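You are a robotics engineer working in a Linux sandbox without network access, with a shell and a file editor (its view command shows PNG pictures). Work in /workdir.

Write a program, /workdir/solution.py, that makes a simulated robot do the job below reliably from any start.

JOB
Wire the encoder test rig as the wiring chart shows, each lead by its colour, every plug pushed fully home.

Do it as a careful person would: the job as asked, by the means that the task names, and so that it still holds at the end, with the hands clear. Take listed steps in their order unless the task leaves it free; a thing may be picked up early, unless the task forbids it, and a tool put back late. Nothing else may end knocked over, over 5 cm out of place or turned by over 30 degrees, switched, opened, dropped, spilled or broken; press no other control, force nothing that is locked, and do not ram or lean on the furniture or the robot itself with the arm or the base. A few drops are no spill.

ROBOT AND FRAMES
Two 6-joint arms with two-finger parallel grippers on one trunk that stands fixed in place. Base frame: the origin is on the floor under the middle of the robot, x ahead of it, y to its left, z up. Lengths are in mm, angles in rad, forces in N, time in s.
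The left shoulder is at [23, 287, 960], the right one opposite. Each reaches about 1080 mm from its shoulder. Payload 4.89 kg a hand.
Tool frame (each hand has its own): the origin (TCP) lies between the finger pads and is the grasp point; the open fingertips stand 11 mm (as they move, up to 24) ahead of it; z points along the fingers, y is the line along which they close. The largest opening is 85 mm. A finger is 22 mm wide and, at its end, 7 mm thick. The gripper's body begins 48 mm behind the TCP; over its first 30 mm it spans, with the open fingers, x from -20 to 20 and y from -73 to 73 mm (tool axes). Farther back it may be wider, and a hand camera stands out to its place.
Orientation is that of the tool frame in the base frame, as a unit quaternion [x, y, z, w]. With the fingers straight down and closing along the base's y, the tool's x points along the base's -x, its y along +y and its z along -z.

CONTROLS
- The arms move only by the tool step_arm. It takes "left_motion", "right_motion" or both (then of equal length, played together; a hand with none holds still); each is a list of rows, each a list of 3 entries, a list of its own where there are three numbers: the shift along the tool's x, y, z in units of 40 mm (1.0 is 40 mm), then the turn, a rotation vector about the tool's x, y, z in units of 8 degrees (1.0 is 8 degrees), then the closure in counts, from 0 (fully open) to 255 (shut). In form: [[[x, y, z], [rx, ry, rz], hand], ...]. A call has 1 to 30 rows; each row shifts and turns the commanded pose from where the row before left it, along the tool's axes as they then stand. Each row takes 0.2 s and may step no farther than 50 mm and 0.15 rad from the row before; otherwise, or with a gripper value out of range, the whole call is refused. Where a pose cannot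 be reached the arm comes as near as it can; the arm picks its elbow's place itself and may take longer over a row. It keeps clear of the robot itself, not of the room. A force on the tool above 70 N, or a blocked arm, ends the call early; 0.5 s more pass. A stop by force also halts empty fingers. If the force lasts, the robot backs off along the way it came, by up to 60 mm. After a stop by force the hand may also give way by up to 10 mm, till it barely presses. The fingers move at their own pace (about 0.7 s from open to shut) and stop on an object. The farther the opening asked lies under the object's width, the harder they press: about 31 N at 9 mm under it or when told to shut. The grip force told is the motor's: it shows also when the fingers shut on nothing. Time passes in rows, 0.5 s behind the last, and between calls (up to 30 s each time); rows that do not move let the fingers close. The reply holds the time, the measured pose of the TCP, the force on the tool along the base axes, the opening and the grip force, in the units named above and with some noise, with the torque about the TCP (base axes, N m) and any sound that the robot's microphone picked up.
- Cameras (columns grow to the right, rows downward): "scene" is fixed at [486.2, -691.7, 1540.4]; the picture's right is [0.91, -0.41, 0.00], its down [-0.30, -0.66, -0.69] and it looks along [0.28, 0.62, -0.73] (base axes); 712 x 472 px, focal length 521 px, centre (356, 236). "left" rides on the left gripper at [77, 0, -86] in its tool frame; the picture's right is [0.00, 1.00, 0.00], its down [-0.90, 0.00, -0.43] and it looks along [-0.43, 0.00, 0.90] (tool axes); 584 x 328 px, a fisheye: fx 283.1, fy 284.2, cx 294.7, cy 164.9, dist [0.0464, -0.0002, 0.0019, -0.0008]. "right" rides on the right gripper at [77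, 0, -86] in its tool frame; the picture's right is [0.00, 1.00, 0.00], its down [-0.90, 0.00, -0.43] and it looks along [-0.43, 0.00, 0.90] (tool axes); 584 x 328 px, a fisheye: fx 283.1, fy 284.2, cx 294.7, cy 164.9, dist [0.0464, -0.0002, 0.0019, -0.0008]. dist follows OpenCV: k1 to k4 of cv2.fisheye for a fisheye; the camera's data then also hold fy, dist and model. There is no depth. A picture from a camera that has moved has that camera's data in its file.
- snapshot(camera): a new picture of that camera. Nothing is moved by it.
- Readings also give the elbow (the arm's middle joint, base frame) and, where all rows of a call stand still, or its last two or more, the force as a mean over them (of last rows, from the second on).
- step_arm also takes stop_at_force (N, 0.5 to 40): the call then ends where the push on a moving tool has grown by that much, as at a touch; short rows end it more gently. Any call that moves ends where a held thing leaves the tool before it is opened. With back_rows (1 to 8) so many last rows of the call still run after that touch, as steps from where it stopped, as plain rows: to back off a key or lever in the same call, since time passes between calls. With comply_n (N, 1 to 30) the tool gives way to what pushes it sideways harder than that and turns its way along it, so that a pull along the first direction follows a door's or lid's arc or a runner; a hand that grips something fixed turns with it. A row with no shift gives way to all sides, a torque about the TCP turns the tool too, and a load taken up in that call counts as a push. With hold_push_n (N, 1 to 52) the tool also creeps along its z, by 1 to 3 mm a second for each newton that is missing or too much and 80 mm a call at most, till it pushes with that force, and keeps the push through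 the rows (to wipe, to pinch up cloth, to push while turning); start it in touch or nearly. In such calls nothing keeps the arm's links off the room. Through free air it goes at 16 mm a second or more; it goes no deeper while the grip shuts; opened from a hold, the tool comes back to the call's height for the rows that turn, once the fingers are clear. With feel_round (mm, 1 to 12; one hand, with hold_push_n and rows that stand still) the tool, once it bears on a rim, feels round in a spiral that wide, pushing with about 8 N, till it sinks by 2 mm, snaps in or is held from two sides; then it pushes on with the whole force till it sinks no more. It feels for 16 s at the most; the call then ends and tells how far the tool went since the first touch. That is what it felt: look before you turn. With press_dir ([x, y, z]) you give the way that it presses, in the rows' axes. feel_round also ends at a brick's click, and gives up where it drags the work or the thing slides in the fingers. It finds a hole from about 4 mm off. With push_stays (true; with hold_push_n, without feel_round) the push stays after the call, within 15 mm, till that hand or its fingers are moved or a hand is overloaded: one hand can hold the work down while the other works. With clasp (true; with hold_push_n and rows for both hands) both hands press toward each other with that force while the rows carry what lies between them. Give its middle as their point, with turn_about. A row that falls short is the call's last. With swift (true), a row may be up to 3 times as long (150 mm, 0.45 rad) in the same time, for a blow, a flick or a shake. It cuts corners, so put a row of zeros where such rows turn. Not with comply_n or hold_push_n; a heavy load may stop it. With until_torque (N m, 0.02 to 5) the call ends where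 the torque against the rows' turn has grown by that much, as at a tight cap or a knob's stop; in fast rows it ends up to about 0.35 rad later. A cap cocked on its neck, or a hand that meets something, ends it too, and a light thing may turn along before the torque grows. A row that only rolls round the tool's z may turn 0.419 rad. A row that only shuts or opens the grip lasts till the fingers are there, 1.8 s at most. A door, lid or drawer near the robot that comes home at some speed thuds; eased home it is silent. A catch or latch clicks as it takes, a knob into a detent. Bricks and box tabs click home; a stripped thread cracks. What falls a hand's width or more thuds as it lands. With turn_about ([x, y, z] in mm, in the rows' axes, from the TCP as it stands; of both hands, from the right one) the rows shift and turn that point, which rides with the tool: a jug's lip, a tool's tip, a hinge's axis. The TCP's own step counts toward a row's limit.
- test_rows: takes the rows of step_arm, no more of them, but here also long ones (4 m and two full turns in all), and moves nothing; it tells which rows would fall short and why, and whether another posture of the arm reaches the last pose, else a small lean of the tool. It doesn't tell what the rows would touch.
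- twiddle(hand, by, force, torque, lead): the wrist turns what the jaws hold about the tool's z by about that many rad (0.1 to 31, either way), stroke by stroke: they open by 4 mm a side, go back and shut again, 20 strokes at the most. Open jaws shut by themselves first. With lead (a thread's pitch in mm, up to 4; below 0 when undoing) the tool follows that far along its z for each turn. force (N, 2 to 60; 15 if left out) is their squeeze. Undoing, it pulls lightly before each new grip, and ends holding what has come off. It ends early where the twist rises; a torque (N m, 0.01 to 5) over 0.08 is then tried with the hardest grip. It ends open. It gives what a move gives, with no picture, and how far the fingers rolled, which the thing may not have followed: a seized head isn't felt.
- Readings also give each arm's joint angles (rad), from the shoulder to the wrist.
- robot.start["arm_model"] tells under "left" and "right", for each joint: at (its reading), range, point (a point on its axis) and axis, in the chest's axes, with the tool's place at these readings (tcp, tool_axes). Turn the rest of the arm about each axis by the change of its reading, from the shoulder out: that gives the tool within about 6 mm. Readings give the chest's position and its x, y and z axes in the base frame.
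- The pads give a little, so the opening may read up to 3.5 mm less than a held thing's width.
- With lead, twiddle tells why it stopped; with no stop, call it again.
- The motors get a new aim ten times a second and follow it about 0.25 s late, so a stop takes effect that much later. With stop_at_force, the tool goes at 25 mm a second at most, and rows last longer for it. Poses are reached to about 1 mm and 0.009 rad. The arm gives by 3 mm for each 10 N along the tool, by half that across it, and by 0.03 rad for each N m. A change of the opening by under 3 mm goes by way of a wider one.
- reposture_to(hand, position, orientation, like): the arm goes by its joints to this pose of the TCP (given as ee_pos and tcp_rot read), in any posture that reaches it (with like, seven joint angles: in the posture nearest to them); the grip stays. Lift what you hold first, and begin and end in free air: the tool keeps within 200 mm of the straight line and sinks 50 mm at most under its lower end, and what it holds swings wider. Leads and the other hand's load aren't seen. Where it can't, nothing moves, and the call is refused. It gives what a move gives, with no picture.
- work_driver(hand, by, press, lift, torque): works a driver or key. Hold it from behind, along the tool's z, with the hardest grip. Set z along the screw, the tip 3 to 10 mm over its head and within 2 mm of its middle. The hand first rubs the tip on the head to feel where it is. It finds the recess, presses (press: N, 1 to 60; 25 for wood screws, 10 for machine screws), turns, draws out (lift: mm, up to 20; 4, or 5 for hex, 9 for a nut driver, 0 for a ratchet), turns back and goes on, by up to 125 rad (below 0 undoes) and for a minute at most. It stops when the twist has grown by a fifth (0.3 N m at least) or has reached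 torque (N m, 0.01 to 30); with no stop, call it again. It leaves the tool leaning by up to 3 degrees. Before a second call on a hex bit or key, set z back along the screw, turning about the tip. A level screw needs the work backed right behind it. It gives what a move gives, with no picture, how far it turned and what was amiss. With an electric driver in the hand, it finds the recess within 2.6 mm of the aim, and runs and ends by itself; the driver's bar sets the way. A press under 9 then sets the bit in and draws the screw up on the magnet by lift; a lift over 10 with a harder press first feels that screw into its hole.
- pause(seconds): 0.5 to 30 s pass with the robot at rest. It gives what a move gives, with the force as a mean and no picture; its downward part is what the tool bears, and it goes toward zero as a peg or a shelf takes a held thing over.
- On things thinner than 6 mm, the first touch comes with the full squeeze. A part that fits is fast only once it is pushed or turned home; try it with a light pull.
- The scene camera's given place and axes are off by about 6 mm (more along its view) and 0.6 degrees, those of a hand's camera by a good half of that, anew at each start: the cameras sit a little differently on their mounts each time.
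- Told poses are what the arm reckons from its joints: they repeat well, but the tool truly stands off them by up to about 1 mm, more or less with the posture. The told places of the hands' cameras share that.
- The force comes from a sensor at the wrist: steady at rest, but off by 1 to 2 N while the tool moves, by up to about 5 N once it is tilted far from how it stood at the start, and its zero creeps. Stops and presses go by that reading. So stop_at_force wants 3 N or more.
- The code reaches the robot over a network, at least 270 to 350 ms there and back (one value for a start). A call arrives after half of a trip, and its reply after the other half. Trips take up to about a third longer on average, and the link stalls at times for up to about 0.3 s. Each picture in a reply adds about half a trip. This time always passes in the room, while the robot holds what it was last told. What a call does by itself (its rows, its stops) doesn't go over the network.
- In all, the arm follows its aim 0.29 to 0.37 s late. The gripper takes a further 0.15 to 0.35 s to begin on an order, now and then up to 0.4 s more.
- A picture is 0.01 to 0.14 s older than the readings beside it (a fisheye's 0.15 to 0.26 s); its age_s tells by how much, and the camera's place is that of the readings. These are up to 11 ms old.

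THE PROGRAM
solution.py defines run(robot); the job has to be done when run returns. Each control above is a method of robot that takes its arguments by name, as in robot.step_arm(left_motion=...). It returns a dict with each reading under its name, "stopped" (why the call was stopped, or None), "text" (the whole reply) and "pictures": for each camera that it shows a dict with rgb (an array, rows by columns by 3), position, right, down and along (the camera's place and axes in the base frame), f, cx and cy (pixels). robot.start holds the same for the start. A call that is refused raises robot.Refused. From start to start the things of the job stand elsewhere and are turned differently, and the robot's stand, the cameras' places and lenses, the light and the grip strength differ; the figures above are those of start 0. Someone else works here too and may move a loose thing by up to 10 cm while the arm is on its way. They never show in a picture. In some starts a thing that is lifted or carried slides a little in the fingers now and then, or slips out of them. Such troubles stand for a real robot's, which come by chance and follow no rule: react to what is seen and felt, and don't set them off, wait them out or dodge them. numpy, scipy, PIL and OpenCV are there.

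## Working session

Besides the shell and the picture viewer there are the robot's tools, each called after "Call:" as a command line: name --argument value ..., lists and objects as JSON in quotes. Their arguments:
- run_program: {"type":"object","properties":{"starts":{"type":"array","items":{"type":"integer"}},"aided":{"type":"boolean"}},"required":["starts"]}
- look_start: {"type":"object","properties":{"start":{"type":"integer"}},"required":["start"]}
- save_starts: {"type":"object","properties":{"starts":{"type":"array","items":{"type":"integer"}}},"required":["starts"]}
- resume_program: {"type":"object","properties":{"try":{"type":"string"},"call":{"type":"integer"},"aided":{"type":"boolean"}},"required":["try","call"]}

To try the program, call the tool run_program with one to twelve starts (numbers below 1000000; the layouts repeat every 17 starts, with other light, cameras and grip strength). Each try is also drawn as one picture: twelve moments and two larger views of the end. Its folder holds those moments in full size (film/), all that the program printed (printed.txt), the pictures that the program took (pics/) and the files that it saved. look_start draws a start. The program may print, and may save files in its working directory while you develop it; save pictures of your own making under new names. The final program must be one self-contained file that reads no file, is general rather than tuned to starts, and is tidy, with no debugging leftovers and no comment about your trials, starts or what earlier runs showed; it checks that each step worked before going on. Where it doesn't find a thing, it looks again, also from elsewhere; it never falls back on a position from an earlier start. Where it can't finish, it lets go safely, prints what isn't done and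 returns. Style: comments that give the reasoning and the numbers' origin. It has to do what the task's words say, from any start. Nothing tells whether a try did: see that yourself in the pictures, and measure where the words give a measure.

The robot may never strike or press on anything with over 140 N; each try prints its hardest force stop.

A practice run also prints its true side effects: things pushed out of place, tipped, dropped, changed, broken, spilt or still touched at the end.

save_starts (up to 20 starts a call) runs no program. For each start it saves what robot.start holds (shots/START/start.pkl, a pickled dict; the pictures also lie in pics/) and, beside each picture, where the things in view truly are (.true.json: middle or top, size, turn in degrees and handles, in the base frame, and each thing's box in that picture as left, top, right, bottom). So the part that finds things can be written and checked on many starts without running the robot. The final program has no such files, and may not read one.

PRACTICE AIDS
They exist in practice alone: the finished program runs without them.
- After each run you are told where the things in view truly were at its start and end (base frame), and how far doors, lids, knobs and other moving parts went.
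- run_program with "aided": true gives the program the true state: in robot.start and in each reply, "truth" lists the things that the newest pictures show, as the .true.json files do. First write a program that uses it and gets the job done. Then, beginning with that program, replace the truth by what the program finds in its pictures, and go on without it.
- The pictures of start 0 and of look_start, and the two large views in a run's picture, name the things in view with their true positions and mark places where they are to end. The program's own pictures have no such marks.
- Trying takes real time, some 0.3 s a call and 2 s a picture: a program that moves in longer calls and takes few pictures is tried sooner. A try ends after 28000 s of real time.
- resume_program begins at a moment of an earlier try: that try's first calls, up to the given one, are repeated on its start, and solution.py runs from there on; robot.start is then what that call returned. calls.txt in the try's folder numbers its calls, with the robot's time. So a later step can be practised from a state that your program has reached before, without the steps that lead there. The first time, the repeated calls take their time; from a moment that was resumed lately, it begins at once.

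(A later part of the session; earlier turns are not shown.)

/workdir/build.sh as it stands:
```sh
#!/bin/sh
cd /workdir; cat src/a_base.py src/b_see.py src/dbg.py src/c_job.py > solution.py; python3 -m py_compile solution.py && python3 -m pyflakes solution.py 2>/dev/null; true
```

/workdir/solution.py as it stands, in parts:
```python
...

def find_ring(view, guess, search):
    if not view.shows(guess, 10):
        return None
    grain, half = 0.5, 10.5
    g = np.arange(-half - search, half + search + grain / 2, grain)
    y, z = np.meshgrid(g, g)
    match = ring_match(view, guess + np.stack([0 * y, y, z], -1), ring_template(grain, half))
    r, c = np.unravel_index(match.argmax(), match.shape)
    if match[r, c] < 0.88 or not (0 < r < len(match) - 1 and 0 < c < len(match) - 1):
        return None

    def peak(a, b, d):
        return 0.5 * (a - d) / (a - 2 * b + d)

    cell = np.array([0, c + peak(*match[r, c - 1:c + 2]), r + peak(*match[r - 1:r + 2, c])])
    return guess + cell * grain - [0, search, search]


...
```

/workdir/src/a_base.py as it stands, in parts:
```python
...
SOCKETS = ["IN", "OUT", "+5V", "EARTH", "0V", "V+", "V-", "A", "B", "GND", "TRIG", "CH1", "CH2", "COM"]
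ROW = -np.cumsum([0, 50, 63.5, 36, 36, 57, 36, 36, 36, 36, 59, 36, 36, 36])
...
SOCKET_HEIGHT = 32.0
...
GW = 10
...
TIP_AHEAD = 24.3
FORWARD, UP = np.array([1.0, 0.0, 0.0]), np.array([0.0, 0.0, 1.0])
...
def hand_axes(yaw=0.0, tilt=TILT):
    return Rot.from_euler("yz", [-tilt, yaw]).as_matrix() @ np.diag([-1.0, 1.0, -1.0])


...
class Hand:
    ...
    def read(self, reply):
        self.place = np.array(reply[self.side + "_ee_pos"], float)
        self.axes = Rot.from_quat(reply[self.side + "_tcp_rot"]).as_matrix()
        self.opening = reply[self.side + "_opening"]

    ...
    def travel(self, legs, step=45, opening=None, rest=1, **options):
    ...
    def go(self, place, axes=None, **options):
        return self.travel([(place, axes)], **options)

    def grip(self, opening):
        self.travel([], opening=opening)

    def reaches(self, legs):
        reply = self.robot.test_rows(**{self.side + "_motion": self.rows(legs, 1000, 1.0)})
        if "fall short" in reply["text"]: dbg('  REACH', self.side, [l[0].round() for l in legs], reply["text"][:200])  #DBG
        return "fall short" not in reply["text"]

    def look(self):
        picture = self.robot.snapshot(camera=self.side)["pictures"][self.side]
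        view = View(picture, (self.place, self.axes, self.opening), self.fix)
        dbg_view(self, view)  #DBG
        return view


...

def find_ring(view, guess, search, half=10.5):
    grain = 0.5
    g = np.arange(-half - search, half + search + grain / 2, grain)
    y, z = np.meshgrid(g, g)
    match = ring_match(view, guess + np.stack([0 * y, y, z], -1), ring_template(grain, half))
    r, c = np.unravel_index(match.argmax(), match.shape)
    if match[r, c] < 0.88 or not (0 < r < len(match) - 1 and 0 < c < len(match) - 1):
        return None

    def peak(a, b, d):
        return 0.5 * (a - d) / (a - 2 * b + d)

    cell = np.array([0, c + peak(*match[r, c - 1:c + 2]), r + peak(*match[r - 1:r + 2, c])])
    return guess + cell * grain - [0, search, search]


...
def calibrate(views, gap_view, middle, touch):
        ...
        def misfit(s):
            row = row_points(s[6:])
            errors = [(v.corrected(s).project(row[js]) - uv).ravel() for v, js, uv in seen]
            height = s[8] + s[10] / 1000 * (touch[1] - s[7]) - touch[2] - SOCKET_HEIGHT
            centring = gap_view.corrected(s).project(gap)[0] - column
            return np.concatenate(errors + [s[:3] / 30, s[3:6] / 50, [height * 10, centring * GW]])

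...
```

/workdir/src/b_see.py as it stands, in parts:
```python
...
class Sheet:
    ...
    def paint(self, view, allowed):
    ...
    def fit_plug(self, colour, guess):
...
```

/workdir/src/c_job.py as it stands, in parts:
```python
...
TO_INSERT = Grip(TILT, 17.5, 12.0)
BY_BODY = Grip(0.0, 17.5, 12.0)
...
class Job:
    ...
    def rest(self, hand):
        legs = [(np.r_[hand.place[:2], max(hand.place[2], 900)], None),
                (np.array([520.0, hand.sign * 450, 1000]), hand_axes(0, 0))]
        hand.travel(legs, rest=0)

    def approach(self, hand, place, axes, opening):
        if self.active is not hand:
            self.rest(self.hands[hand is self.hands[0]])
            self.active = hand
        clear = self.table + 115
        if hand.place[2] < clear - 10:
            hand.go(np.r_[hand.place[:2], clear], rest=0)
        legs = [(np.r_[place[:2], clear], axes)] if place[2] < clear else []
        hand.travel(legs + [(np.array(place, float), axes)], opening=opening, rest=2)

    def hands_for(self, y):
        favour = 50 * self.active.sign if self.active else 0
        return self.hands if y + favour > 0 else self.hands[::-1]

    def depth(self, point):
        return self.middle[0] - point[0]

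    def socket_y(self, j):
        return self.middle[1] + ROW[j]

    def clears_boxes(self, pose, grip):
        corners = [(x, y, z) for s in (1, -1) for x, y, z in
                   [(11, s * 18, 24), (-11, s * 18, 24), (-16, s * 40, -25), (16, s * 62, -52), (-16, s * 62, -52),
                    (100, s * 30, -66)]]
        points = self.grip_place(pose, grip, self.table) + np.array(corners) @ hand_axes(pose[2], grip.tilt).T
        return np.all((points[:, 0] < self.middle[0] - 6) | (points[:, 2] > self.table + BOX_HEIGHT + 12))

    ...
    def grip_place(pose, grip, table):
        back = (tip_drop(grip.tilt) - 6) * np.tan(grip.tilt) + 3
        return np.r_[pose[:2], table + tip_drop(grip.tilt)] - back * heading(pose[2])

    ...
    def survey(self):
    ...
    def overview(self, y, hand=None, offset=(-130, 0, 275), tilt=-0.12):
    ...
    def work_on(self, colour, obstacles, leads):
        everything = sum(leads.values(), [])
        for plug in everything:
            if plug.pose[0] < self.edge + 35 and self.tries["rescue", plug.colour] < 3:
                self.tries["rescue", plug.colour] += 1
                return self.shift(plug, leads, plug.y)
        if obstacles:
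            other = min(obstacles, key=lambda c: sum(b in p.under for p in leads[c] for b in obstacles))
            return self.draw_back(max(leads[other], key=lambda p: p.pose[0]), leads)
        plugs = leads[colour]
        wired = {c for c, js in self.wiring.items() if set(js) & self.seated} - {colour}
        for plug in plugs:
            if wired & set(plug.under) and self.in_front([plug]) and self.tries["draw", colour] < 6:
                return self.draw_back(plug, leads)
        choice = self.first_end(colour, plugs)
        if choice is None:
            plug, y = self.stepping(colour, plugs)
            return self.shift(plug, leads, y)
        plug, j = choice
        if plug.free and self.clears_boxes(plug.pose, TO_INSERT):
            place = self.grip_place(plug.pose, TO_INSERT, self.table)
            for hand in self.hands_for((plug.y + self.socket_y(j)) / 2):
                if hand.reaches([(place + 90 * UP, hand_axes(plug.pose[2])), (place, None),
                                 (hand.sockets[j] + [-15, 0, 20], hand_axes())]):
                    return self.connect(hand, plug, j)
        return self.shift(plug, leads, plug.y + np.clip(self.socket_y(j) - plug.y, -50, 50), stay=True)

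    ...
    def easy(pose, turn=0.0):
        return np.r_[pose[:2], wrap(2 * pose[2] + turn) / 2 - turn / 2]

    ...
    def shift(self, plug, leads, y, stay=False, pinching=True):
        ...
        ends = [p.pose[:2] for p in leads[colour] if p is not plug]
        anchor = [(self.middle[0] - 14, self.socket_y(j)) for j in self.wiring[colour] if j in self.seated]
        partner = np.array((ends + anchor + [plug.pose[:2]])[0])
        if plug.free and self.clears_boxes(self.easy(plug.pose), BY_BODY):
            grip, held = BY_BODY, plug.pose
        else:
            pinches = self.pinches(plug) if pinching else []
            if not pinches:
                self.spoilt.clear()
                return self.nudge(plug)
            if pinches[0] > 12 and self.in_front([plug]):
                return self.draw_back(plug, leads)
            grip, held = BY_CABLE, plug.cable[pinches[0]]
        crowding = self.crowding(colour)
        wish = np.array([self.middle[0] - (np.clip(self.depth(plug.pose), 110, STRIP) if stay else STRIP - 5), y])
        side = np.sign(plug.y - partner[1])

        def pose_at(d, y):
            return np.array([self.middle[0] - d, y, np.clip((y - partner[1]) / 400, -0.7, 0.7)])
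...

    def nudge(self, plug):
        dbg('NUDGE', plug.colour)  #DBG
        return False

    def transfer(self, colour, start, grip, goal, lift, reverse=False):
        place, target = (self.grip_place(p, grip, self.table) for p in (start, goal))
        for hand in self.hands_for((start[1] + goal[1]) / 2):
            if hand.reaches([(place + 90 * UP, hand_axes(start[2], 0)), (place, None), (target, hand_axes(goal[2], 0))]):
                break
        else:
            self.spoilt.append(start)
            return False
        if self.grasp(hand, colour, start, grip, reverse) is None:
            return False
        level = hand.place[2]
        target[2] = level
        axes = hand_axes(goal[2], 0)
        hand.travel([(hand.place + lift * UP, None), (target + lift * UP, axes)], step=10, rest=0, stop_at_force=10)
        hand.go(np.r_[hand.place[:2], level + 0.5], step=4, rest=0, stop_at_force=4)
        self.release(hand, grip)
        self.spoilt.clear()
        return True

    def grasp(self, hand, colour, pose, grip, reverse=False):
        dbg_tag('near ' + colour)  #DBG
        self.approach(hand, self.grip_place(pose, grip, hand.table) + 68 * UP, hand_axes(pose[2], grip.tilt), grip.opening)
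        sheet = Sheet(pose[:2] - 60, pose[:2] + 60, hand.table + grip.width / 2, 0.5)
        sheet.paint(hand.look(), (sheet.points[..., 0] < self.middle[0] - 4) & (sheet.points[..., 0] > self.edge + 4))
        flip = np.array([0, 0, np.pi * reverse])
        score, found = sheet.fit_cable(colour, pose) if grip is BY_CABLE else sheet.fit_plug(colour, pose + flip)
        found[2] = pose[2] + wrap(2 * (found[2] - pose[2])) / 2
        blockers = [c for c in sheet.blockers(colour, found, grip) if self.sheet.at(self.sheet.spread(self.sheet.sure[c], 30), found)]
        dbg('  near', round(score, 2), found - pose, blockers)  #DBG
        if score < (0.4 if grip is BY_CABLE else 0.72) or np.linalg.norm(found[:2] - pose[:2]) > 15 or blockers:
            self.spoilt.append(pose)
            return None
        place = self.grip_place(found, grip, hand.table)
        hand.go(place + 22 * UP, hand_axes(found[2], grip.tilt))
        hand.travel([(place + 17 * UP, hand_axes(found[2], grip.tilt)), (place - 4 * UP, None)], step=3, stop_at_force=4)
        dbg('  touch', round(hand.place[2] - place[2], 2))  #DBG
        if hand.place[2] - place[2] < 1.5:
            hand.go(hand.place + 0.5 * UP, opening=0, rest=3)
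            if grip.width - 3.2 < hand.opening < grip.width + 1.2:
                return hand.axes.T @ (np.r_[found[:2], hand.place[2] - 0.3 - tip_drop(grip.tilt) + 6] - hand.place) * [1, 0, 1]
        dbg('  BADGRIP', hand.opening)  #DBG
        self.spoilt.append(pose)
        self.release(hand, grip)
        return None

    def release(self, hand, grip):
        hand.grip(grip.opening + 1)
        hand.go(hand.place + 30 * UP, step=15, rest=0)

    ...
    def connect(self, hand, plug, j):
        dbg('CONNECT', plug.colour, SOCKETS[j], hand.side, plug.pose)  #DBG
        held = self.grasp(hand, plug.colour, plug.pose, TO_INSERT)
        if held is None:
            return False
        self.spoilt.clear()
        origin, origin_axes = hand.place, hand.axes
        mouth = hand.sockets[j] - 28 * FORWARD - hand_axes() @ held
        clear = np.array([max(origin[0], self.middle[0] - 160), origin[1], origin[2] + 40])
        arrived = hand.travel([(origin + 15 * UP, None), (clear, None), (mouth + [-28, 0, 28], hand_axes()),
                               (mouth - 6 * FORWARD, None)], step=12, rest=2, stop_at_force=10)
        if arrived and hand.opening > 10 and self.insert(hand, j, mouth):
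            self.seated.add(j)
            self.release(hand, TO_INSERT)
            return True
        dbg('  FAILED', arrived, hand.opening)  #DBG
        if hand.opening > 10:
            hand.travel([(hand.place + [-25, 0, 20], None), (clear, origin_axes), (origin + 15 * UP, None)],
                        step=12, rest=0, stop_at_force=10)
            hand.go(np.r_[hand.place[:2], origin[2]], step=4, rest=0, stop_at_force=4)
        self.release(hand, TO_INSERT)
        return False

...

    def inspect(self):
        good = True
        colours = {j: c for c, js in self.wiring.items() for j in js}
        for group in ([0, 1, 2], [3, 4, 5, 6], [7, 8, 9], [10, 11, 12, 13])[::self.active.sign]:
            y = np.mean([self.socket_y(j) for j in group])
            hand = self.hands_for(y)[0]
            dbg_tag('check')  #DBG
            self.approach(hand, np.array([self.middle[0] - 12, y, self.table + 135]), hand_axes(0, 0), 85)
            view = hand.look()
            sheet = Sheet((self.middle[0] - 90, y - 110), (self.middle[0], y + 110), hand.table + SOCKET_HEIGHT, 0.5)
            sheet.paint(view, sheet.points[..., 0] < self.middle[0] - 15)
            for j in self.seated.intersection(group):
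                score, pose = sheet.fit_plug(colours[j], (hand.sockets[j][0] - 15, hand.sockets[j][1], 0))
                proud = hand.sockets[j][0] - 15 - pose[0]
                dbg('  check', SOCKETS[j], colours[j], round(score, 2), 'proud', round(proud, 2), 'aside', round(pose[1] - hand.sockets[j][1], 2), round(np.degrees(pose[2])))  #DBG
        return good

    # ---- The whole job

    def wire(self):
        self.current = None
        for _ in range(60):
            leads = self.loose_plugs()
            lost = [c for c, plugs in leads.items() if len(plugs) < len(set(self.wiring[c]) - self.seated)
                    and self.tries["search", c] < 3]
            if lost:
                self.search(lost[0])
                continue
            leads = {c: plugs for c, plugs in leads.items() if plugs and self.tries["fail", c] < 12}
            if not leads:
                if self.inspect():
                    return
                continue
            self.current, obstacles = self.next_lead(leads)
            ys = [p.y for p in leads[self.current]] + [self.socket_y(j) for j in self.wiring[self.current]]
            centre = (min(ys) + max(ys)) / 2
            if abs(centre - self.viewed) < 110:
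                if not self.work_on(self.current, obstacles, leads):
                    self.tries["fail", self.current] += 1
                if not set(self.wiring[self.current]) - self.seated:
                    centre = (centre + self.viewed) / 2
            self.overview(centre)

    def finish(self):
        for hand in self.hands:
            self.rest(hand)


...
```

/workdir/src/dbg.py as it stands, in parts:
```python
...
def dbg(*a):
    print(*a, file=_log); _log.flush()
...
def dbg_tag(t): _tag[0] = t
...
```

```bash
cd /workdir && ls runs/011_start340*/map* | awk -F/ '{print $2}' | uniq -c && python3 - <<'E'
s=open('src/a_base.py').read()
s=s.replace("centring * GW","centring * 10").replace("GW = 10\n","").replace("def find_ring(view, guess, search, half=10.5):\n    grain = 0.5\n","def find_ring(view, guess, search):\n    grain, half = 0.5, 10.5\n")
open('src/a_base.py','w').write(s)
s=open('src/c_job.py').read()
def rep(a,b):
    global s
    assert s.count(a)==1,(s.count(a),a)
    s=s.replace(a,b)
rep('''    def approach(self, hand, place, axes, opening):
        if self.active is not hand:
            self.rest(self.hands[hand is self.hands[0]])
            self.active = hand
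        clear''','''    def take_turn(self, hand):
        if self.active is not hand:
            self.rest(self.hands[hand is self.hands[0]])
            self.active = hand

    def approach(self, hand, place, axes, opening):
        self.take_turn(hand)
        clear''')
rep('''        hand.travel(legs + [(np.array(place, float), axes)], opening=opening, rest=2)
''','''        hand.travel(legs + [(np.array(place, float), axes)], opening=opening, rest=2)
        return np.linalg.norm(hand.place - place) < 5

    def hand_to_carry(self, start, start_axes, goal, goal_axes):
        for hand in self.hands_for((start[1] + goal[1]) / 2):
            self.take_turn(hand)
            if hand.reaches([(start + 90 * UP, start_axes), (start, None), (goal, goal_axes)]):
                return hand
        return None
''')
rep('''            place = self.grip_place(plug.pose, TO_INSERT, self.table)
            for hand in self.hands_for((plug.y + self.socket_y(j)) / 2):
                if hand.reaches([(place + 90 * UP, hand_axes(plug.pose[2])), (place, None),
                                 (hand.sockets[j] + [-15, 0, 20], hand_axes())]):
                    return self.connect(hand, plug, j)
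''','''            hand = self.hand_to_carry(self.grip_place(plug.pose, TO_INSERT, self.table), hand_axes(plug.pose[2]),
                                      self.middle + [-15, ROW[j], 20], hand_axes())
            if hand:
                return self.connect(hand, plug, j)
''')
rep('''        for hand in self.hands_for((start[1] + goal[1]) / 2):
            if hand.reaches([(place + 90 * UP, hand_axes(start[2], 0)), (place, None), (target, hand_axes(goal[2], 0))]):
                break
        else:
            self.spoilt.append(start)
            return False
        if self.grasp(hand, colour, start, grip, reverse) is None:
            return False
        level = hand.place[2]
        target[2] = level
        axes = hand_axes(goal[2], 0)
''','''        axes = hand_axes(goal[2], 0)
        hand = self.hand_to_carry(place, hand_axes(start[2], 0), target, axes)
        if hand is None or self.grasp(hand, colour, start, grip, reverse) is None:
            self.spoilt.append(start)
            return False
        target[2] = level = hand.place[2]
''')
rep('''                self.spoilt.clear()
                return self.nudge(plug)
''','''                return self.make_room(plug, leads)
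''')
rep('''    def nudge(self, plug):
        dbg('NUDGE', plug.colour)  #DBG
        return False
''','''    def make_room(self, plug, leads):
        dbg('NUDGE', plug.colour)  #DBG
        self.spoilt.clear()
        others = [p for c in [*plug.blockers, *plug.under, plug.colour] for p in leads.get(c, [])
                  if p is not plug and p.free and self.clears_boxes(self.easy(p.pose), BY_BODY)]
        if not others:
            return False
        self.tries["room"] += 1
        other = others[self.tries["room"] % len(others)]
        return self.shift(other, leads, other.y + 70 * np.sign(other.y - plug.y), stay=True)
''')
rep('''        self.approach(hand, self.grip_place(pose, grip, hand.table) + 68 * UP, hand_axes(pose[2], grip.tilt), grip.opening)
''','''        above = self.grip_place(pose, grip, hand.table) + 68 * UP
        if not self.approach(hand, above, hand_axes(pose[2], grip.tilt), grip.opening):
            return None
''')
rep(''' or blockers:
            self.spoilt.append(pose)
''',''' or blockers:
''')
rep('''        dbg('  BADGRIP', hand.opening)  #DBG
        self.spoilt.append(pose)
''','''        dbg('  BADGRIP', hand.opening)  #DBG
''')
rep('''        if held is None:
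            return False
''','''        if held is None:
            self.spoilt.append(plug.pose)
            return False
''')
a=s.index("    def inspect(self):"); b=s.index("    # ---- The whole job")
s=s[:a]+'''    def inspect(self):
        faults = []
        colours = {j: c for c, js in self.wiring.items() for j in js}
        for group in ([0, 1, 2], [3, 4, 5, 6], [7, 8, 9], [10, 11, 12, 13])[::self.active.sign]:
            doubtful = self.seated.intersection(group)
            for back, aside in [(12, 0), (40, 25), (-10, -25)]:
                if not doubtful:
                    break
                y = np.mean([self.socket_y(j) for j in doubtful]) + aside
                hand = self.hands_for(y)[0]
                dbg_tag('check')  #DBG
                self.approach(hand, np.array([self.middle[0] - back, y, self.table + 135]), hand_axes(0, 0), 85)
                view = hand.look()
                sheet = Sheet((self.middle[0] - 90, y - 130), (self.middle[0], y + 130), hand.table + SOCKET_HEIGHT, 0.5)
                sheet.paint(view, sheet.points[..., 0] < self.middle[0] - 15)
                for j in sorted(doubtful):
                    x, y, _ = hand.sockets[j] - 15 * FORWARD
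                    score, pose = max((sheet.fit_plug(colours[j], (x - out, y, 0)) for out in (0, 7)), key=lambda f: f[0])
                    dbg('  check', SOCKETS[j], colours[j], round(score, 2), 'proud', round(x - pose[0], 2), 'aside', round(pose[1] - y, 2), round(np.degrees(pose[2])))  #DBG
                    if score > 0.65 and abs(pose[1] - y) < 4 and x - pose[0] < 16:
                        doubtful.remove(j)
                        if x - pose[0] > 2:
                            faults.append((j, x - pose[0]))
                    elif find_ring(view, hand.sockets[j], 3) is not None:
                        doubtful.remove(j)
                        faults.append((j, None))
        return faults

    def mend(self, j, proud):
        dbg('MEND', j, proud)  #DBG
        if proud is None:
            self.seated.remove(j)
            self.overview(self.socket_y(j))
            return
        hand = self.hands_for(self.socket_y(j))[0]
        x, y, z = hand.sockets[j]
        place = self.grip_place((x - 15 - proud, y, 0), TO_INSERT, z - 6)
        self.approach(hand, place + 30 * UP, hand_axes(), TO_INSERT.opening)
        if hand.go(place, step=3, stop_at_force=4):
            hand.go(hand.place, opening=0, rest=3)
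            if 10 < hand.opening < 14:
                hand.go(hand.place + (proud + 10) * FORWARD, step=2, stop_at_force=15)
        self.release(hand, TO_INSERT)

'''+s[b:]
rep('''            if not leads:
                if self.inspect():
                    return
                continue
''','''            if not leads:
                return
''')
rep("for _ in range(60):","for _ in range(90):")
a=s.index("    def finish(self):")
s=s[:a]+'''    def complete(self):
        trouble = self.survey()
        if trouble:
            return trouble
        self.wire()
        faults = self.inspect()
        for _ in range(3):
            if faults:
                for j, proud in faults:
                    self.mend(j, proud)
                self.wire()
                faults = self.inspect()
        home = self.seated - {j for j, _ in faults}
        missing = ["%s in %s" % (c, SOCKETS[j]) for c, js in self.wiring.items() for j in js if j not in home]
        return missing and "these plugs are not home: " + ", ".join(missing)

    def finish(self):
        for hand in self.hands:
            if hand.closure == 255:
                hand.go(np.r_[hand.place[:2], self.table + TIP_AHEAD], step=4, rest=0, stop_at_force=4)
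                self.release(hand, TO_INSERT)
            self.rest(hand)


def run(robot):
    job = Job(robot)
    try:
        trouble = job.complete()
    except robot.Refused as refusal:
        trouble = "the robot refused a move (%s)" % refusal
    job.finish()
    print("Not done: " + trouble if trouble else "All twelve plugs are home.")
'''
open('src/c_job.py','w').write(s)
E
./build.sh
```

```text
     24 011_start3400
     27 011_start3402
     25 011_start3409
```

Call:
run_program --starts '[3421,3401,3403,3405,3406,3407,3408,3410,3412,3413,3415,3416]'

```text
start 3421: the program ran to its end; ended at 926 s after 432 calls; force stops 0; side effects: none; picture: runs/012_start3421/film.png
truly, at the start (base frame, mm): yellow test lead middle [707.0, 249.0, 742.0]; yellow test plug middle [783.0, 324.0, 746.0], turned -68.0 degrees; yellow test plug middle [814.0, 246.0, 746.0], turned -68.0 degrees; red test lead middle [598.0, 135.0, 742.0]; red test plug middle [705.0, 129.0, 746.0], turned -117.0 degrees; red test plug middle [667.0, 54.0, 746.0], turned -117.0 degrees; green test lead middle [646.0, 16.0, 744.0]; green test plug middle [738.0, 49.0, 746.0], turned -86.0 degrees; green test plug middle [744.0, -35.0, 746.0], turned -86.0 degrees; black test lead middle [659.0, -99.0, 742.0]; black test plug middle [764.0, -119.0, 746.0], turned -124.0 degrees; black test plug middle [717.0, -189.0, 746.0], turned -124.0 degrees; white test lead middle [698.0, -246.0, 742.0]; white test plug middle [798.0, -205.0, 746.0], turned -90.0 degrees; white test plug middle [797.0, -289.0, 746.0], turned -90.0 degrees; blue test lead middle [766.0, -473.0, 742.0]
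truly, at the end (base frame, mm): yellow test lead middle [741.0, 58.0, 759.0]; yellow test plug middle [828.0, 154.0, 772.0], turned -90.0 degrees; yellow test plug middle [828.0, -39.0, 772.0], turned -90.0 degrees; red test lead middle [733.0, 147.0, 756.0]; red test plug middle [828.0, 204.0, 772.0], turned -90.0 degrees; red test plug middle [828.0, 90.0, 772.0], turned -90.0 degrees; green test lead middle [740.0, -183.0, 758.0]; green test plug middle [828.0, -111.0, 772.0], turned -90.0 degrees; green test plug middle [828.0, -278.0, 772.0], turned -90.0 degrees; black test lead middle [732.0, -29.0, 756.0]; black test plug middle [828.0, 18.0, 772.0], turned -90.0 degrees; black test plug middle [828.0, -75.0, 772.0], turned -90.0 degrees; white test lead middle [738.0, -267.0, 756.0]; white test plug middle [828.0, -183.0, 772.0], turned -90.0 degrees; white test plug middle [828.0, -350.0, 772.0], turned -90.0 degrees; blue test lead middle [737.0, -231.0, 756.0]
All twelve plugs are home.

start 3401: the program ran to its end; ended at 831 s after 392 calls; force stops 0; side effects: none; picture: runs/012_start3401/film.png
truly, at the start (base frame, mm): yellow test lead middle [593.0, 395.0, 742.0]; yellow test plug middle [689.0, 441.0, 746.0], turned -88.0 degrees; yellow test plug middle [693.0, 357.0, 746.0], turned -88.0 degrees; red test lead middle [491.0, 287.0, 742.0]; red test plug middle [595.0, 311.0, 746.0], turned -100.0 degrees; red test plug middle [580.0, 229.0, 746.0], turned -100.0 degrees; green test lead middle [537.0, 175.0, 742.0]; green test plug middle [644.0, 178.0, 746.0], turned -111.0 degrees; green test plug middle [614.0, 100.0, 746.0], turned -111.0 degrees; black test lead middle [579.0, -103.0, 742.0]; black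 test plug middle [674.0, -53.0, 746.0], turned -85.0 degrees; black test plug middle [681.0, -136.0, 746.0], turned -85.0 degrees; white test lead middle [508.0, -17.0, 743.0]; white test plug middle [614.0, -3.0, 746.0], turned -105.0 degrees; white test plug middle [592.0, -84.0, 747.0], turned -106.0 degrees; blue test lead middle [464.0, -203.0, 742.0]
truly, at the end (base frame, mm): yellow test lead middle [641.0, 208.0, 759.0]; yellow test plug middle [728.0, 304.0, 772.0], turned -90.0 degrees; yellow test plug middle [728.0, 111.0, 772.0], turned -90.0 degrees; red test lead middle [633.0, 298.0, 756.0]; red test plug middle [728.0, 354.0, 772.0], turned -90.0 degrees; red test plug middle [728.0, 240.0, 772.0], turned -90.0 degrees; green test lead middle [638.0, -44.0, 756.0]; green test plug middle [728.0, 39.0, 772.0], turned -90.0 degrees; green test plug middle [728.0, -128.0, 772.0], turned -90.0 degrees; black test lead middle [632.0, 121.0, 756.0]; black test plug middle [728.0, 168.0, 772.0], turned -90.0 degrees; black test plug middle [728.0, 75.0, 772.0], turned -90.0 degrees; white test lead middle [638.0, -117.0, 756.0]; white test plug middle [728.0, -33.0, 772.0], turned -90.0 degrees; white test plug middle [728.0, -200.0, 772.0], turned -90.0 degrees; blue test lead middle [637.0, -81.0, 758.0]
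All twelve plugs are home.

start 3403: the program ran to its end; ended at 1050 s after 508 calls; force stops 0; side effects: none; picture: runs/012_start3403/film.png
truly, at the start (base frame, mm): yellow test lead middle [742.0, 212.0, 742.0]; yellow test plug middle [840.0, 256.0, 746.0], turned -89.0 degrees; yellow test plug middle [841.0, 172.0, 746.0], turned -89.0 degrees; red test lead middle [646.0, 96.0, 742.0]; red test plug middle [754.0, 97.0, 746.0], turned -112.0 degrees; red test plug middle [722.0, 20.0, 746.0], turned -112.0 degrees; green test lead middle [713.0, -192.0, 745.0]; green test plug middle [789.0, -115.0, 746.0], turned -68.0 degrees; green test plug middle [820.0, -193.0, 746.0], turned -69.0 degrees; black test lead middle [717.0, -190.0, 743.0]; black test plug middle [819.0, -154.0, 746.0], turned -90.0 degrees; black test plug middle [813.0, -237.0, 746.0], turned -93.0 degrees; white test lead middle [675.0, -305.0, 742.0]; white test plug middle [780.0, -283.0, 746.0], turned -101.0 degrees; white test plug middle [764.0, -365.0, 746.0], turned -101.0 degrees; blue test lead middle [765.0, -543.0, 742.0]
truly, at the end (base frame, mm): yellow test lead middle [790.0, 9.0, 773.0]; yellow test plug middle [878.0, 104.0, 772.0], turned -90.0 degrees; yellow test plug middle [879.0, -89.0, 772.0], turned -90.0 degrees; red test lead middle [783.0, 98.0, 756.0]; red test plug middle [878.0, 154.0, 772.0], turned -90.0 degrees; red test plug middle [878.0, 40.0, 772.0], turned -90.0 degrees; green test lead middle [789.0, -249.0, 756.0]; green test plug middle [879.0, -161.0, 772.0], turned -90.0 degrees; green test plug middle [879.0, -328.0, 772.0], turned -90.0 degrees; black test lead middle [783.0, -81.0, 764.0]; black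 test plug middle [878.0, -32.0, 772.0], turned 90.0 degrees; black test plug middle [879.0, -125.0, 772.0], turned -90.0 degrees; white test lead middle [788.0, -317.0, 756.0]; white test plug middle [879.0, -233.0, 772.0], turned -90.0 degrees; white test plug middle [879.0, -400.0, 772.0], turned -90.0 degrees; blue test lead middle [787.0, -280.0, 758.0]
All twelve plugs are home.

start 3405: the program ran to its end; ended at 826 s after 376 calls; force stops 0; side effects: none; picture: runs/012_start3405/film.png
truly, at the start (base frame, mm): yellow test lead middle [725.0, 236.0, 742.0]; yellow test plug middle [831.0, 254.0, 746.0], turned -104.0 degrees; yellow test plug middle [811.0, 172.0, 746.0], turned -104.0 degrees; red test lead middle [730.0, 85.0, 743.0]; red test plug middle [825.0, 133.0, 746.0], turned -84.0 degrees; red test plug middle [833.0, 54.0, 746.0], turned -89.0 degrees; green test lead middle [722.0, 14.0, 744.0]; green test plug middle [823.0, -13.0, 746.0], turned -126.0 degrees; green test plug middle [783.0, -73.0, 746.0], turned -126.0 degrees; black test lead middle [704.0, -119.0, 742.0]; black test plug middle [808.0, -146.0, 746.0], turned -127.0 degrees; black test plug middle [756.0, -212.0, 746.0], turned -127.0 degrees; white test lead middle [738.0, -285.0, 742.0]; white test plug middle [827.0, -225.0, 746.0], turned -79.0 degrees; white test plug middle [843.0, -308.0, 746.0], turned -79.0 degrees; blue test lead middle [755.0, -495.0, 742.0]
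truly, at the end (base frame, mm): yellow test lead middle [790.0, 8.0, 760.0]; yellow test plug middle [878.0, 104.0, 772.0], turned -90.0 degrees; yellow test plug middle [879.0, -89.0, 772.0], turned -90.0 degrees; red test lead middle [783.0, 96.0, 756.0]; red test plug middle [878.0, 154.0, 772.0], turned -90.0 degrees; red test plug middle [878.0, 40.0, 772.0], turned -90.0 degrees; green test lead middle [787.0, -243.0, 757.0]; green test plug middle [879.0, -161.0, 772.0], turned -90.0 degrees; green test plug middle [879.0, -328.0, 772.0], turned -90.0 degrees; black test lead middle [782.0, -77.0, 756.0]; black test plug middle [879.0, -32.0, 772.0], turned -90.0 degrees; black test plug middle [879.0, -125.0, 772.0], turned -90.0 degrees; white test lead middle [788.0, -316.0, 756.0]; white test plug middle [879.0, -233.0, 772.0], turned -90.0 degrees; white test plug middle [879.0, -400.0, 772.0], turned -90.0 degrees; blue test lead middle [787.0, -281.0, 756.0]
All twelve plugs are home.

start 3406: the program ran to its end; ended at 883 s after 431 calls; force stops 0; side effects: none; picture: runs/012_start3406/film.png
truly, at the start (base frame, mm): yellow test lead middle [705.0, 195.0, 742.0]; yellow test plug middle [798.0, 249.0, 746.0], turned -83.0 degrees; yellow test plug middle [808.0, 165.0, 746.0], turned -83.0 degrees; red test lead middle [643.0, 63.0, 744.0]; red test plug middle [732.0, 124.0, 746.0], turned -77.0 degrees; red test plug middle [746.0, 43.0, 746.0], turned -81.0 degrees; green test lead middle [714.0, 51.0, 742.0]; green test plug middle [821.0, 61.0, 746.0], turned -107.0 degrees; green test plug middle [796.0, -19.0, 746.0], turned -106.0 degrees; black test lead middle [708.0, -119.0, 742.0]; black test plug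 middle [799.0, -62.0, 746.0], turned -81.0 degrees; black test plug middle [812.0, -145.0, 746.0], turned -81.0 degrees; white test lead middle [736.0, -226.0, 742.0]; white test plug middle [837.0, -190.0, 746.0], turned -93.0 degrees; white test plug middle [832.0, -274.0, 746.0], turned -93.0 degrees; blue test lead middle [756.0, -423.0, 742.0]
truly, at the end (base frame, mm): yellow test lead middle [792.0, 108.0, 755.0]; yellow test plug middle [878.0, 204.0, 772.0], turned -90.0 degrees; yellow test plug middle [878.0, 11.0, 772.0], turned -90.0 degrees; red test lead middle [782.0, 195.0, 756.0]; red test plug middle [878.0, 254.0, 772.0], turned -90.0 degrees; red test plug middle [878.0, 140.0, 772.0], turned -90.0 degrees; green test lead middle [794.0, -146.0, 761.0]; green test plug middle [878.0, -61.0, 772.0], turned -90.0 degrees; green test plug middle [878.0, -228.0, 772.0], turned 90.0 degrees; black test lead middle [782.0, 24.0, 756.0]; black test plug middle [878.0, 68.0, 772.0], turned -90.0 degrees; black test plug middle [878.0, -25.0, 772.0], turned -90.0 degrees; white test lead middle [788.0, -216.0, 756.0]; white test plug middle [878.0, -133.0, 772.0], turned -90.0 degrees; white test plug middle [878.0, -300.0, 772.0], turned -90.0 degrees; blue test lead middle [787.0, -181.0, 757.0]
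All twelve plugs are home.

start 3407: the program ran to its end; ended at 712 s after 344 calls; force stops 0; side effects: none; picture: runs/012_start3407/film.png
truly, at the start (base frame, mm): yellow test lead middle [730.0, 355.0, 742.0]; yellow test plug middle [829.0, 399.0, 746.0], turned -89.0 degrees; yellow test plug middle [830.0, 315.0, 746.0], turned -89.0 degrees; red test lead middle [720.0, 175.0, 742.0]; red test plug middle [790.0, 256.0, 746.0], turned -64.0 degrees; red test plug middle [826.0, 180.0, 746.0], turned -64.0 degrees; green test lead middle [726.0, 56.0, 743.0]; green test plug middle [813.0, 118.0, 746.0], turned -77.0 degrees; green test plug middle [831.0, 36.0, 746.0], turned -78.0 degrees; black test lead middle [740.0, 20.0, 742.0]; black test plug middle [830.0, 78.0, 746.0], turned -80.0 degrees; black test plug middle [845.0, -4.0, 746.0], turned -80.0 degrees; white test lead middle [722.0, -197.0, 742.0]; white test plug middle [819.0, -151.0, 746.0], turned -88.0 degrees; white test plug middle [822.0, -235.0, 746.0], turned -88.0 degrees; blue test lead middle [760.0, -338.0, 742.0]
truly, at the end (base frame, mm): yellow test lead middle [790.0, 158.0, 760.0]; yellow test plug middle [878.0, 254.0, 772.0], turned -90.0 degrees; yellow test plug middle [878.0, 61.0, 772.0], turned -90.0 degrees; red test lead middle [783.0, 247.0, 756.0]; red test plug middle [878.0, 304.0, 772.0], turned -90.0 degrees; red test plug middle [878.0, 190.0, 772.0], turned -90.0 degrees; green test lead middle [788.0, -94.0, 756.0]; green test plug middle [878.0, -11.0, 772.0], turned -90.0 degrees; green test plug middle [879.0, -178.0, 772.0], turned -90.0 degrees; black test lead middle [782.0, 72.0, 756.0]; black test plug middle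 [878.0, 118.0, 772.0], turned -90.0 degrees; black test plug middle [878.0, 25.0, 772.0], turned -90.0 degrees; white test lead middle [788.0, -165.0, 755.0]; white test plug middle [879.0, -83.0, 772.0], turned -90.0 degrees; white test plug middle [879.0, -250.0, 772.0], turned -90.0 degrees; blue test lead middle [787.0, -130.0, 758.0]
All twelve plugs are home.

start 3408: the program ran to its end; ended at 734 s after 337 calls; force stops 0; side effects: none; picture: runs/012_start3408/film.png
truly, at the start (base frame, mm): yellow test lead middle [661.0, 174.0, 742.0]; yellow test plug middle [762.0, 210.0, 746.0], turned -93.0 degrees; yellow test plug middle [757.0, 126.0, 746.0], turned -93.0 degrees; red test lead middle [597.0, 59.0, 743.0]; red test plug middle [701.0, 83.0, 746.0], turned -100.0 degrees; red test plug middle [687.0, 0.0, 747.0], turned -101.0 degrees; green test lead middle [681.0, 19.0, 742.0]; green test plug middle [787.0, 37.0, 746.0], turned -103.0 degrees; green test plug middle [768.0, -44.0, 746.0], turned -103.0 degrees; black test lead middle [685.0, -153.0, 742.0]; black test plug middle [777.0, -98.0, 746.0], turned -82.0 degrees; black test plug middle [789.0, -181.0, 746.0], turned -82.0 degrees; white test lead middle [663.0, -271.0, 742.0]; white test plug middle [768.0, -253.0, 746.0], turned -103.0 degrees; white test plug middle [749.0, -335.0, 746.0], turned -103.0 degrees; blue test lead middle [625.0, -397.0, 742.0]
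truly, at the end (base frame, mm): yellow test lead middle [740.0, 58.0, 760.0]; yellow test plug middle [828.0, 154.0, 772.0], turned -90.0 degrees; yellow test plug middle [829.0, -39.0, 772.0], turned -90.0 degrees; red test lead middle [733.0, 148.0, 755.0]; red test plug middle [828.0, 204.0, 772.0], turned -90.0 degrees; red test plug middle [828.0, 90.0, 772.0], turned -90.0 degrees; green test lead middle [738.0, -194.0, 756.0]; green test plug middle [829.0, -111.0, 772.0], turned -90.0 degrees; green test plug middle [828.0, -278.0, 772.0], turned -90.0 degrees; black test lead middle [732.0, -27.0, 756.0]; black test plug middle [828.0, 18.0, 772.0], turned -90.0 degrees; black test plug middle [829.0, -75.0, 772.0], turned -90.0 degrees; white test lead middle [738.0, -266.0, 755.0]; white test plug middle [829.0, -183.0, 772.0], turned -90.0 degrees; white test plug middle [829.0, -350.0, 772.0], turned -90.0 degrees; blue test lead middle [737.0, -230.0, 758.0]
All twelve plugs are home.

start 3410: the program ran to its end; ended at 762 s after 353 calls; force stops 0; side effects: none; picture: runs/012_start3410/film.png
truly, at the start (base frame, mm): yellow test lead middle [629.0, 342.0, 742.0]; yellow test plug middle [714.0, 407.0, 746.0], turned -76.0 degrees; yellow test plug middle [735.0, 325.0, 746.0], turned -76.0 degrees; red test lead middle [626.0, 104.0, 742.0]; red test plug middle [712.0, 168.0, 746.0], turned -76.0 degrees; red test plug middle [732.0, 87.0, 746.0], turned -76.0 degrees; green test lead middle [643.0, -31.0, 742.0]; green test plug middle [728.0, 36.0, 746.0], turned -76.0 degrees; green test plug middle [749.0, -45.0, 746.0], turned -76.0 degrees; black test lead middle [677.0, -41.0, 744.0]; black test plug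 middle [782.0, -4.0, 746.0], turned -97.0 degrees; black test plug middle [769.0, -88.0, 746.0], turned -88.0 degrees; white test lead middle [674.0, -187.0, 742.0]; white test plug middle [773.0, -146.0, 746.0], turned -90.0 degrees; white test plug middle [772.0, -230.0, 746.0], turned -90.0 degrees; blue test lead middle [667.0, -391.0, 742.0]
truly, at the end (base frame, mm): yellow test lead middle [741.0, 158.0, 760.0]; yellow test plug middle [828.0, 254.0, 772.0], turned -90.0 degrees; yellow test plug middle [828.0, 61.0, 772.0], turned -90.0 degrees; red test lead middle [733.0, 248.0, 756.0]; red test plug middle [828.0, 304.0, 772.0], turned -90.0 degrees; red test plug middle [828.0, 190.0, 772.0], turned -90.0 degrees; green test lead middle [738.0, -95.0, 756.0]; green test plug middle [828.0, -11.0, 772.0], turned -90.0 degrees; green test plug middle [828.0, -178.0, 772.0], turned -90.0 degrees; black test lead middle [732.0, 71.0, 756.0]; black test plug middle [829.0, 118.0, 772.0], turned -90.0 degrees; black test plug middle [828.0, 25.0, 772.0], turned -90.0 degrees; white test lead middle [738.0, -166.0, 756.0]; white test plug middle [828.0, -83.0, 772.0], turned -90.0 degrees; blue test lead middle [737.0, -131.0, 758.0]; blue test plug middle [828.0, -47.0, 772.0], turned -90.0 degrees
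All twelve plugs are home.

start 3412: the program ran to its end; ended at 713 s after 336 calls; force stops 0; side effects: none; picture: runs/012_start3412/film.png
truly, at the start (base frame, mm): yellow test lead middle [625.0, 385.0, 742.0]; yellow test plug middle [725.0, 424.0, 746.0], turned -92.0 degrees; yellow test plug middle [722.0, 340.0, 746.0], turned -92.0 degrees; red test lead middle [588.0, 233.0, 742.0]; red test plug middle [681.0, 287.0, 746.0], turned -83.0 degrees; red test plug middle [691.0, 204.0, 746.0], turned -83.0 degrees; green test lead middle [616.0, 118.0, 744.0]; green test plug middle [707.0, 166.0, 746.0], turned -86.0 degrees; green test plug middle [722.0, 94.0, 746.0], turned -85.0 degrees; black test lead middle [668.0, 105.0, 742.0]; black test plug middle [774.0, 123.0, 746.0], turned -105.0 degrees; black test plug middle [753.0, 41.0, 746.0], turned -98.0 degrees; white test lead middle [559.0, -26.0, 741.0]; white test plug middle [660.0, 9.0, 746.0], turned -94.0 degrees; white test plug middle [655.0, -74.0, 746.0], turned -94.0 degrees; blue test lead middle [641.0, -311.0, 742.0]
truly, at the end (base frame, mm): yellow test lead middle [740.0, 208.0, 760.0]; yellow test plug middle [828.0, 304.0, 772.0], turned -90.0 degrees; yellow test plug middle [828.0, 111.0, 772.0], turned -90.0 degrees; red test lead middle [733.0, 298.0, 756.0]; red test plug middle [828.0, 354.0, 772.0], turned -90.0 degrees; red test plug middle [828.0, 240.0, 772.0], turned -90.0 degrees; green test lead middle [738.0, -44.0, 756.0]; green test plug middle [828.0, 39.0, 772.0], turned -90.0 degrees; green test plug middle [829.0, -128.0, 772.0], turned -90.0 degrees; black test lead middle [732.0, 123.0, 756.0]; black test plug middle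 [828.0, 168.0, 772.0], turned -90.0 degrees; black test plug middle [828.0, 75.0, 772.0], turned -90.0 degrees; white test lead middle [738.0, -117.0, 756.0]; white test plug middle [828.0, -33.0, 772.0], turned -90.0 degrees; white test plug middle [828.0, -200.0, 772.0], turned -90.0 degrees; blue test lead middle [737.0, -81.0, 758.0]
All twelve plugs are home.

start 3413: the program ran to its end; ended at 790 s after 383 calls; force stops 0; side effects: none; picture: runs/012_start3413/film.png
truly, at the start (base frame, mm): yellow test lead middle [559.0, 207.0, 741.0]; yellow test plug middle [664.0, 230.0, 746.0], turned -100.0 degrees; yellow test plug middle [649.0, 148.0, 746.0], turned -100.0 degrees; red test lead middle [662.0, 43.0, 742.0]; red test plug middle [728.0, 126.0, 746.0], turned -62.0 degrees; red test plug middle [769.0, 53.0, 746.0], turned -61.0 degrees; green test lead middle [661.0, -61.0, 742.0]; green test plug middle [769.0, -40.0, 746.0], turned -101.0 degrees; green test plug middle [748.0, -121.0, 746.0], turned -104.0 degrees; black test lead middle [687.0, -238.0, 743.0]; black test plug middle [765.0, -164.0, 746.0], turned -69.0 degrees; black test plug middle [793.0, -243.0, 746.0], turned -70.0 degrees; white test lead middle [636.0, -286.0, 742.0]; white test plug middle [713.0, -212.0, 746.0], turned -68.0 degrees; white test plug middle [743.0, -290.0, 746.0], turned -69.0 degrees; blue test lead middle [685.0, -431.0, 742.0]
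truly, at the end (base frame, mm): yellow test lead middle [741.0, 8.0, 759.0]; yellow test plug middle [828.0, 104.0, 772.0], turned -90.0 degrees; yellow test plug middle [829.0, -89.0, 772.0], turned -90.0 degrees; red test lead middle [733.0, 98.0, 756.0]; red test plug middle [828.0, 154.0, 772.0], turned -90.0 degrees; red test plug middle [828.0, 40.0, 772.0], turned -90.0 degrees; green test lead middle [737.0, -245.0, 758.0]; green test plug middle [828.0, -161.0, 772.0], turned -90.0 degrees; green test plug middle [828.0, -328.0, 772.0], turned -90.0 degrees; black test lead middle [732.0, -75.0, 756.0]; black test plug middle [828.0, -32.0, 772.0], turned -90.0 degrees; black test plug middle [828.0, -125.0, 772.0], turned -90.0 degrees; white test lead middle [738.0, -317.0, 756.0]; white test plug middle [828.0, -233.0, 772.0], turned -90.0 degrees; white test plug middle [828.0, -400.0, 772.0], turned -90.0 degrees; blue test lead middle [737.0, -281.0, 757.0]
All twelve plugs are home.

start 3415: the program ran to its end; ended at 783 s after 357 calls; force stops 0; side effects: none; picture: runs/012_start3415/film.png
truly, at the start (base frame, mm): yellow test lead middle [663.0, 230.0, 742.0]; yellow test plug middle [759.0, 278.0, 746.0], turned -87.0 degrees; yellow test plug middle [764.0, 194.0, 746.0], turned -87.0 degrees; red test lead middle [736.0, 41.0, 742.0]; red test plug middle [841.0, 60.0, 746.0], turned -103.0 degrees; red test plug middle [822.0, -22.0, 746.0], turned -103.0 degrees; green test lead middle [672.0, -5.0, 744.0]; green test plug middle [777.0, 16.0, 746.0], turned -101.0 degrees; green test plug middle [761.0, -65.0, 746.0], turned -101.0 degrees; black test lead middle [742.0, -123.0, 742.0]; black test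 plug middle [844.0, -89.0, 746.0], turned -95.0 degrees; black test plug middle [837.0, -173.0, 746.0], turned -95.0 degrees; white test lead middle [736.0, -247.0, 742.0]; white test plug middle [843.0, -246.0, 746.0], turned -113.0 degrees; white test plug middle [811.0, -323.0, 746.0], turned -113.0 degrees; blue test lead middle [607.0, -427.0, 741.0]
truly, at the end (base frame, mm): yellow test lead middle [790.0, 59.0, 759.0]; yellow test plug middle [878.0, 154.0, 772.0], turned -90.0 degrees; yellow test plug middle [878.0, -39.0, 772.0], turned -90.0 degrees; red test lead middle [783.0, 146.0, 756.0]; red test plug middle [878.0, 204.0, 772.0], turned -90.0 degrees; red test plug middle [878.0, 90.0, 772.0], turned -90.0 degrees; green test lead middle [787.0, -192.0, 757.0]; green test plug middle [878.0, -111.0, 772.0], turned -90.0 degrees; green test plug middle [878.0, -278.0, 772.0], turned -90.0 degrees; black test lead middle [782.0, -28.0, 756.0]; black test plug middle [878.0, 18.0, 772.0], turned -90.0 degrees; black test plug middle [878.0, -75.0, 772.0], turned -90.0 degrees; white test lead middle [788.0, -266.0, 756.0]; white test plug middle [878.0, -183.0, 772.0], turned -90.0 degrees; white test plug middle [878.0, -350.0, 772.0], turned -90.0 degrees; blue test lead middle [787.0, -231.0, 756.0]
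All twelve plugs are home.

start 3416: the program ran to its end; ended at 711 s after 345 calls; force stops 0; side effects: none; picture: runs/012_start3416/film.png
truly, at the start (base frame, mm): yellow test lead middle [659.0, 442.0, 742.0]; yellow test plug middle [766.0, 433.0, 746.0], turned -118.0 degrees; yellow test plug middle [727.0, 359.0, 746.0], turned -118.0 degrees; red test lead middle [563.0, 156.0, 742.0]; red test plug middle [651.0, 218.0, 746.0], turned -78.0 degrees; red test plug middle [667.0, 139.0, 746.0], turned -75.0 degrees; green test lead middle [550.0, 104.0, 744.0]; green test plug middle [653.0, 86.0, 746.0], turned -122.0 degrees; green test plug middle [616.0, 18.0, 746.0], turned -125.0 degrees; black test lead middle [637.0, 48.0, 744.0]; black test plug middle [736.0, 102.0, 746.0], turned -117.0 degrees; black test plug middle [696.0, 29.0, 746.0], turned -118.0 degrees; white test lead middle [636.0, -93.0, 742.0]; white test plug middle [739.0, -64.0, 746.0], turned -97.0 degrees; white test plug middle [728.0, -147.0, 746.0], turned -97.0 degrees; blue test lead middle [581.0, -302.0, 742.0]
truly, at the end (base frame, mm): yellow test lead middle [691.0, 208.0, 757.0]; yellow test plug middle [778.0, 304.0, 772.0], turned -90.0 degrees; yellow test plug middle [778.0, 111.0, 772.0], turned -90.0 degrees; red test lead middle [683.0, 297.0, 756.0]; red test plug middle [778.0, 354.0, 772.0], turned -90.0 degrees; red test plug middle [778.0, 240.0, 772.0], turned -90.0 degrees; green test lead middle [688.0, -42.0, 757.0]; green test plug middle [778.0, 39.0, 772.0], turned -90.0 degrees; green test plug middle [778.0, -128.0, 772.0], turned -91.0 degrees; black test lead middle [717.0, 72.0, 757.0]; black test plug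 middle [778.0, 168.0, 772.0], turned -90.0 degrees; black test plug middle [779.0, 75.0, 772.0], turned -90.0 degrees; white test lead middle [688.0, -117.0, 756.0]; white test plug middle [778.0, -33.0, 772.0], turned -90.0 degrees; white test plug middle [778.0, -200.0, 772.0], turned -90.0 degrees; blue test lead middle [687.0, -81.0, 758.0]
All twelve plugs are home.
```

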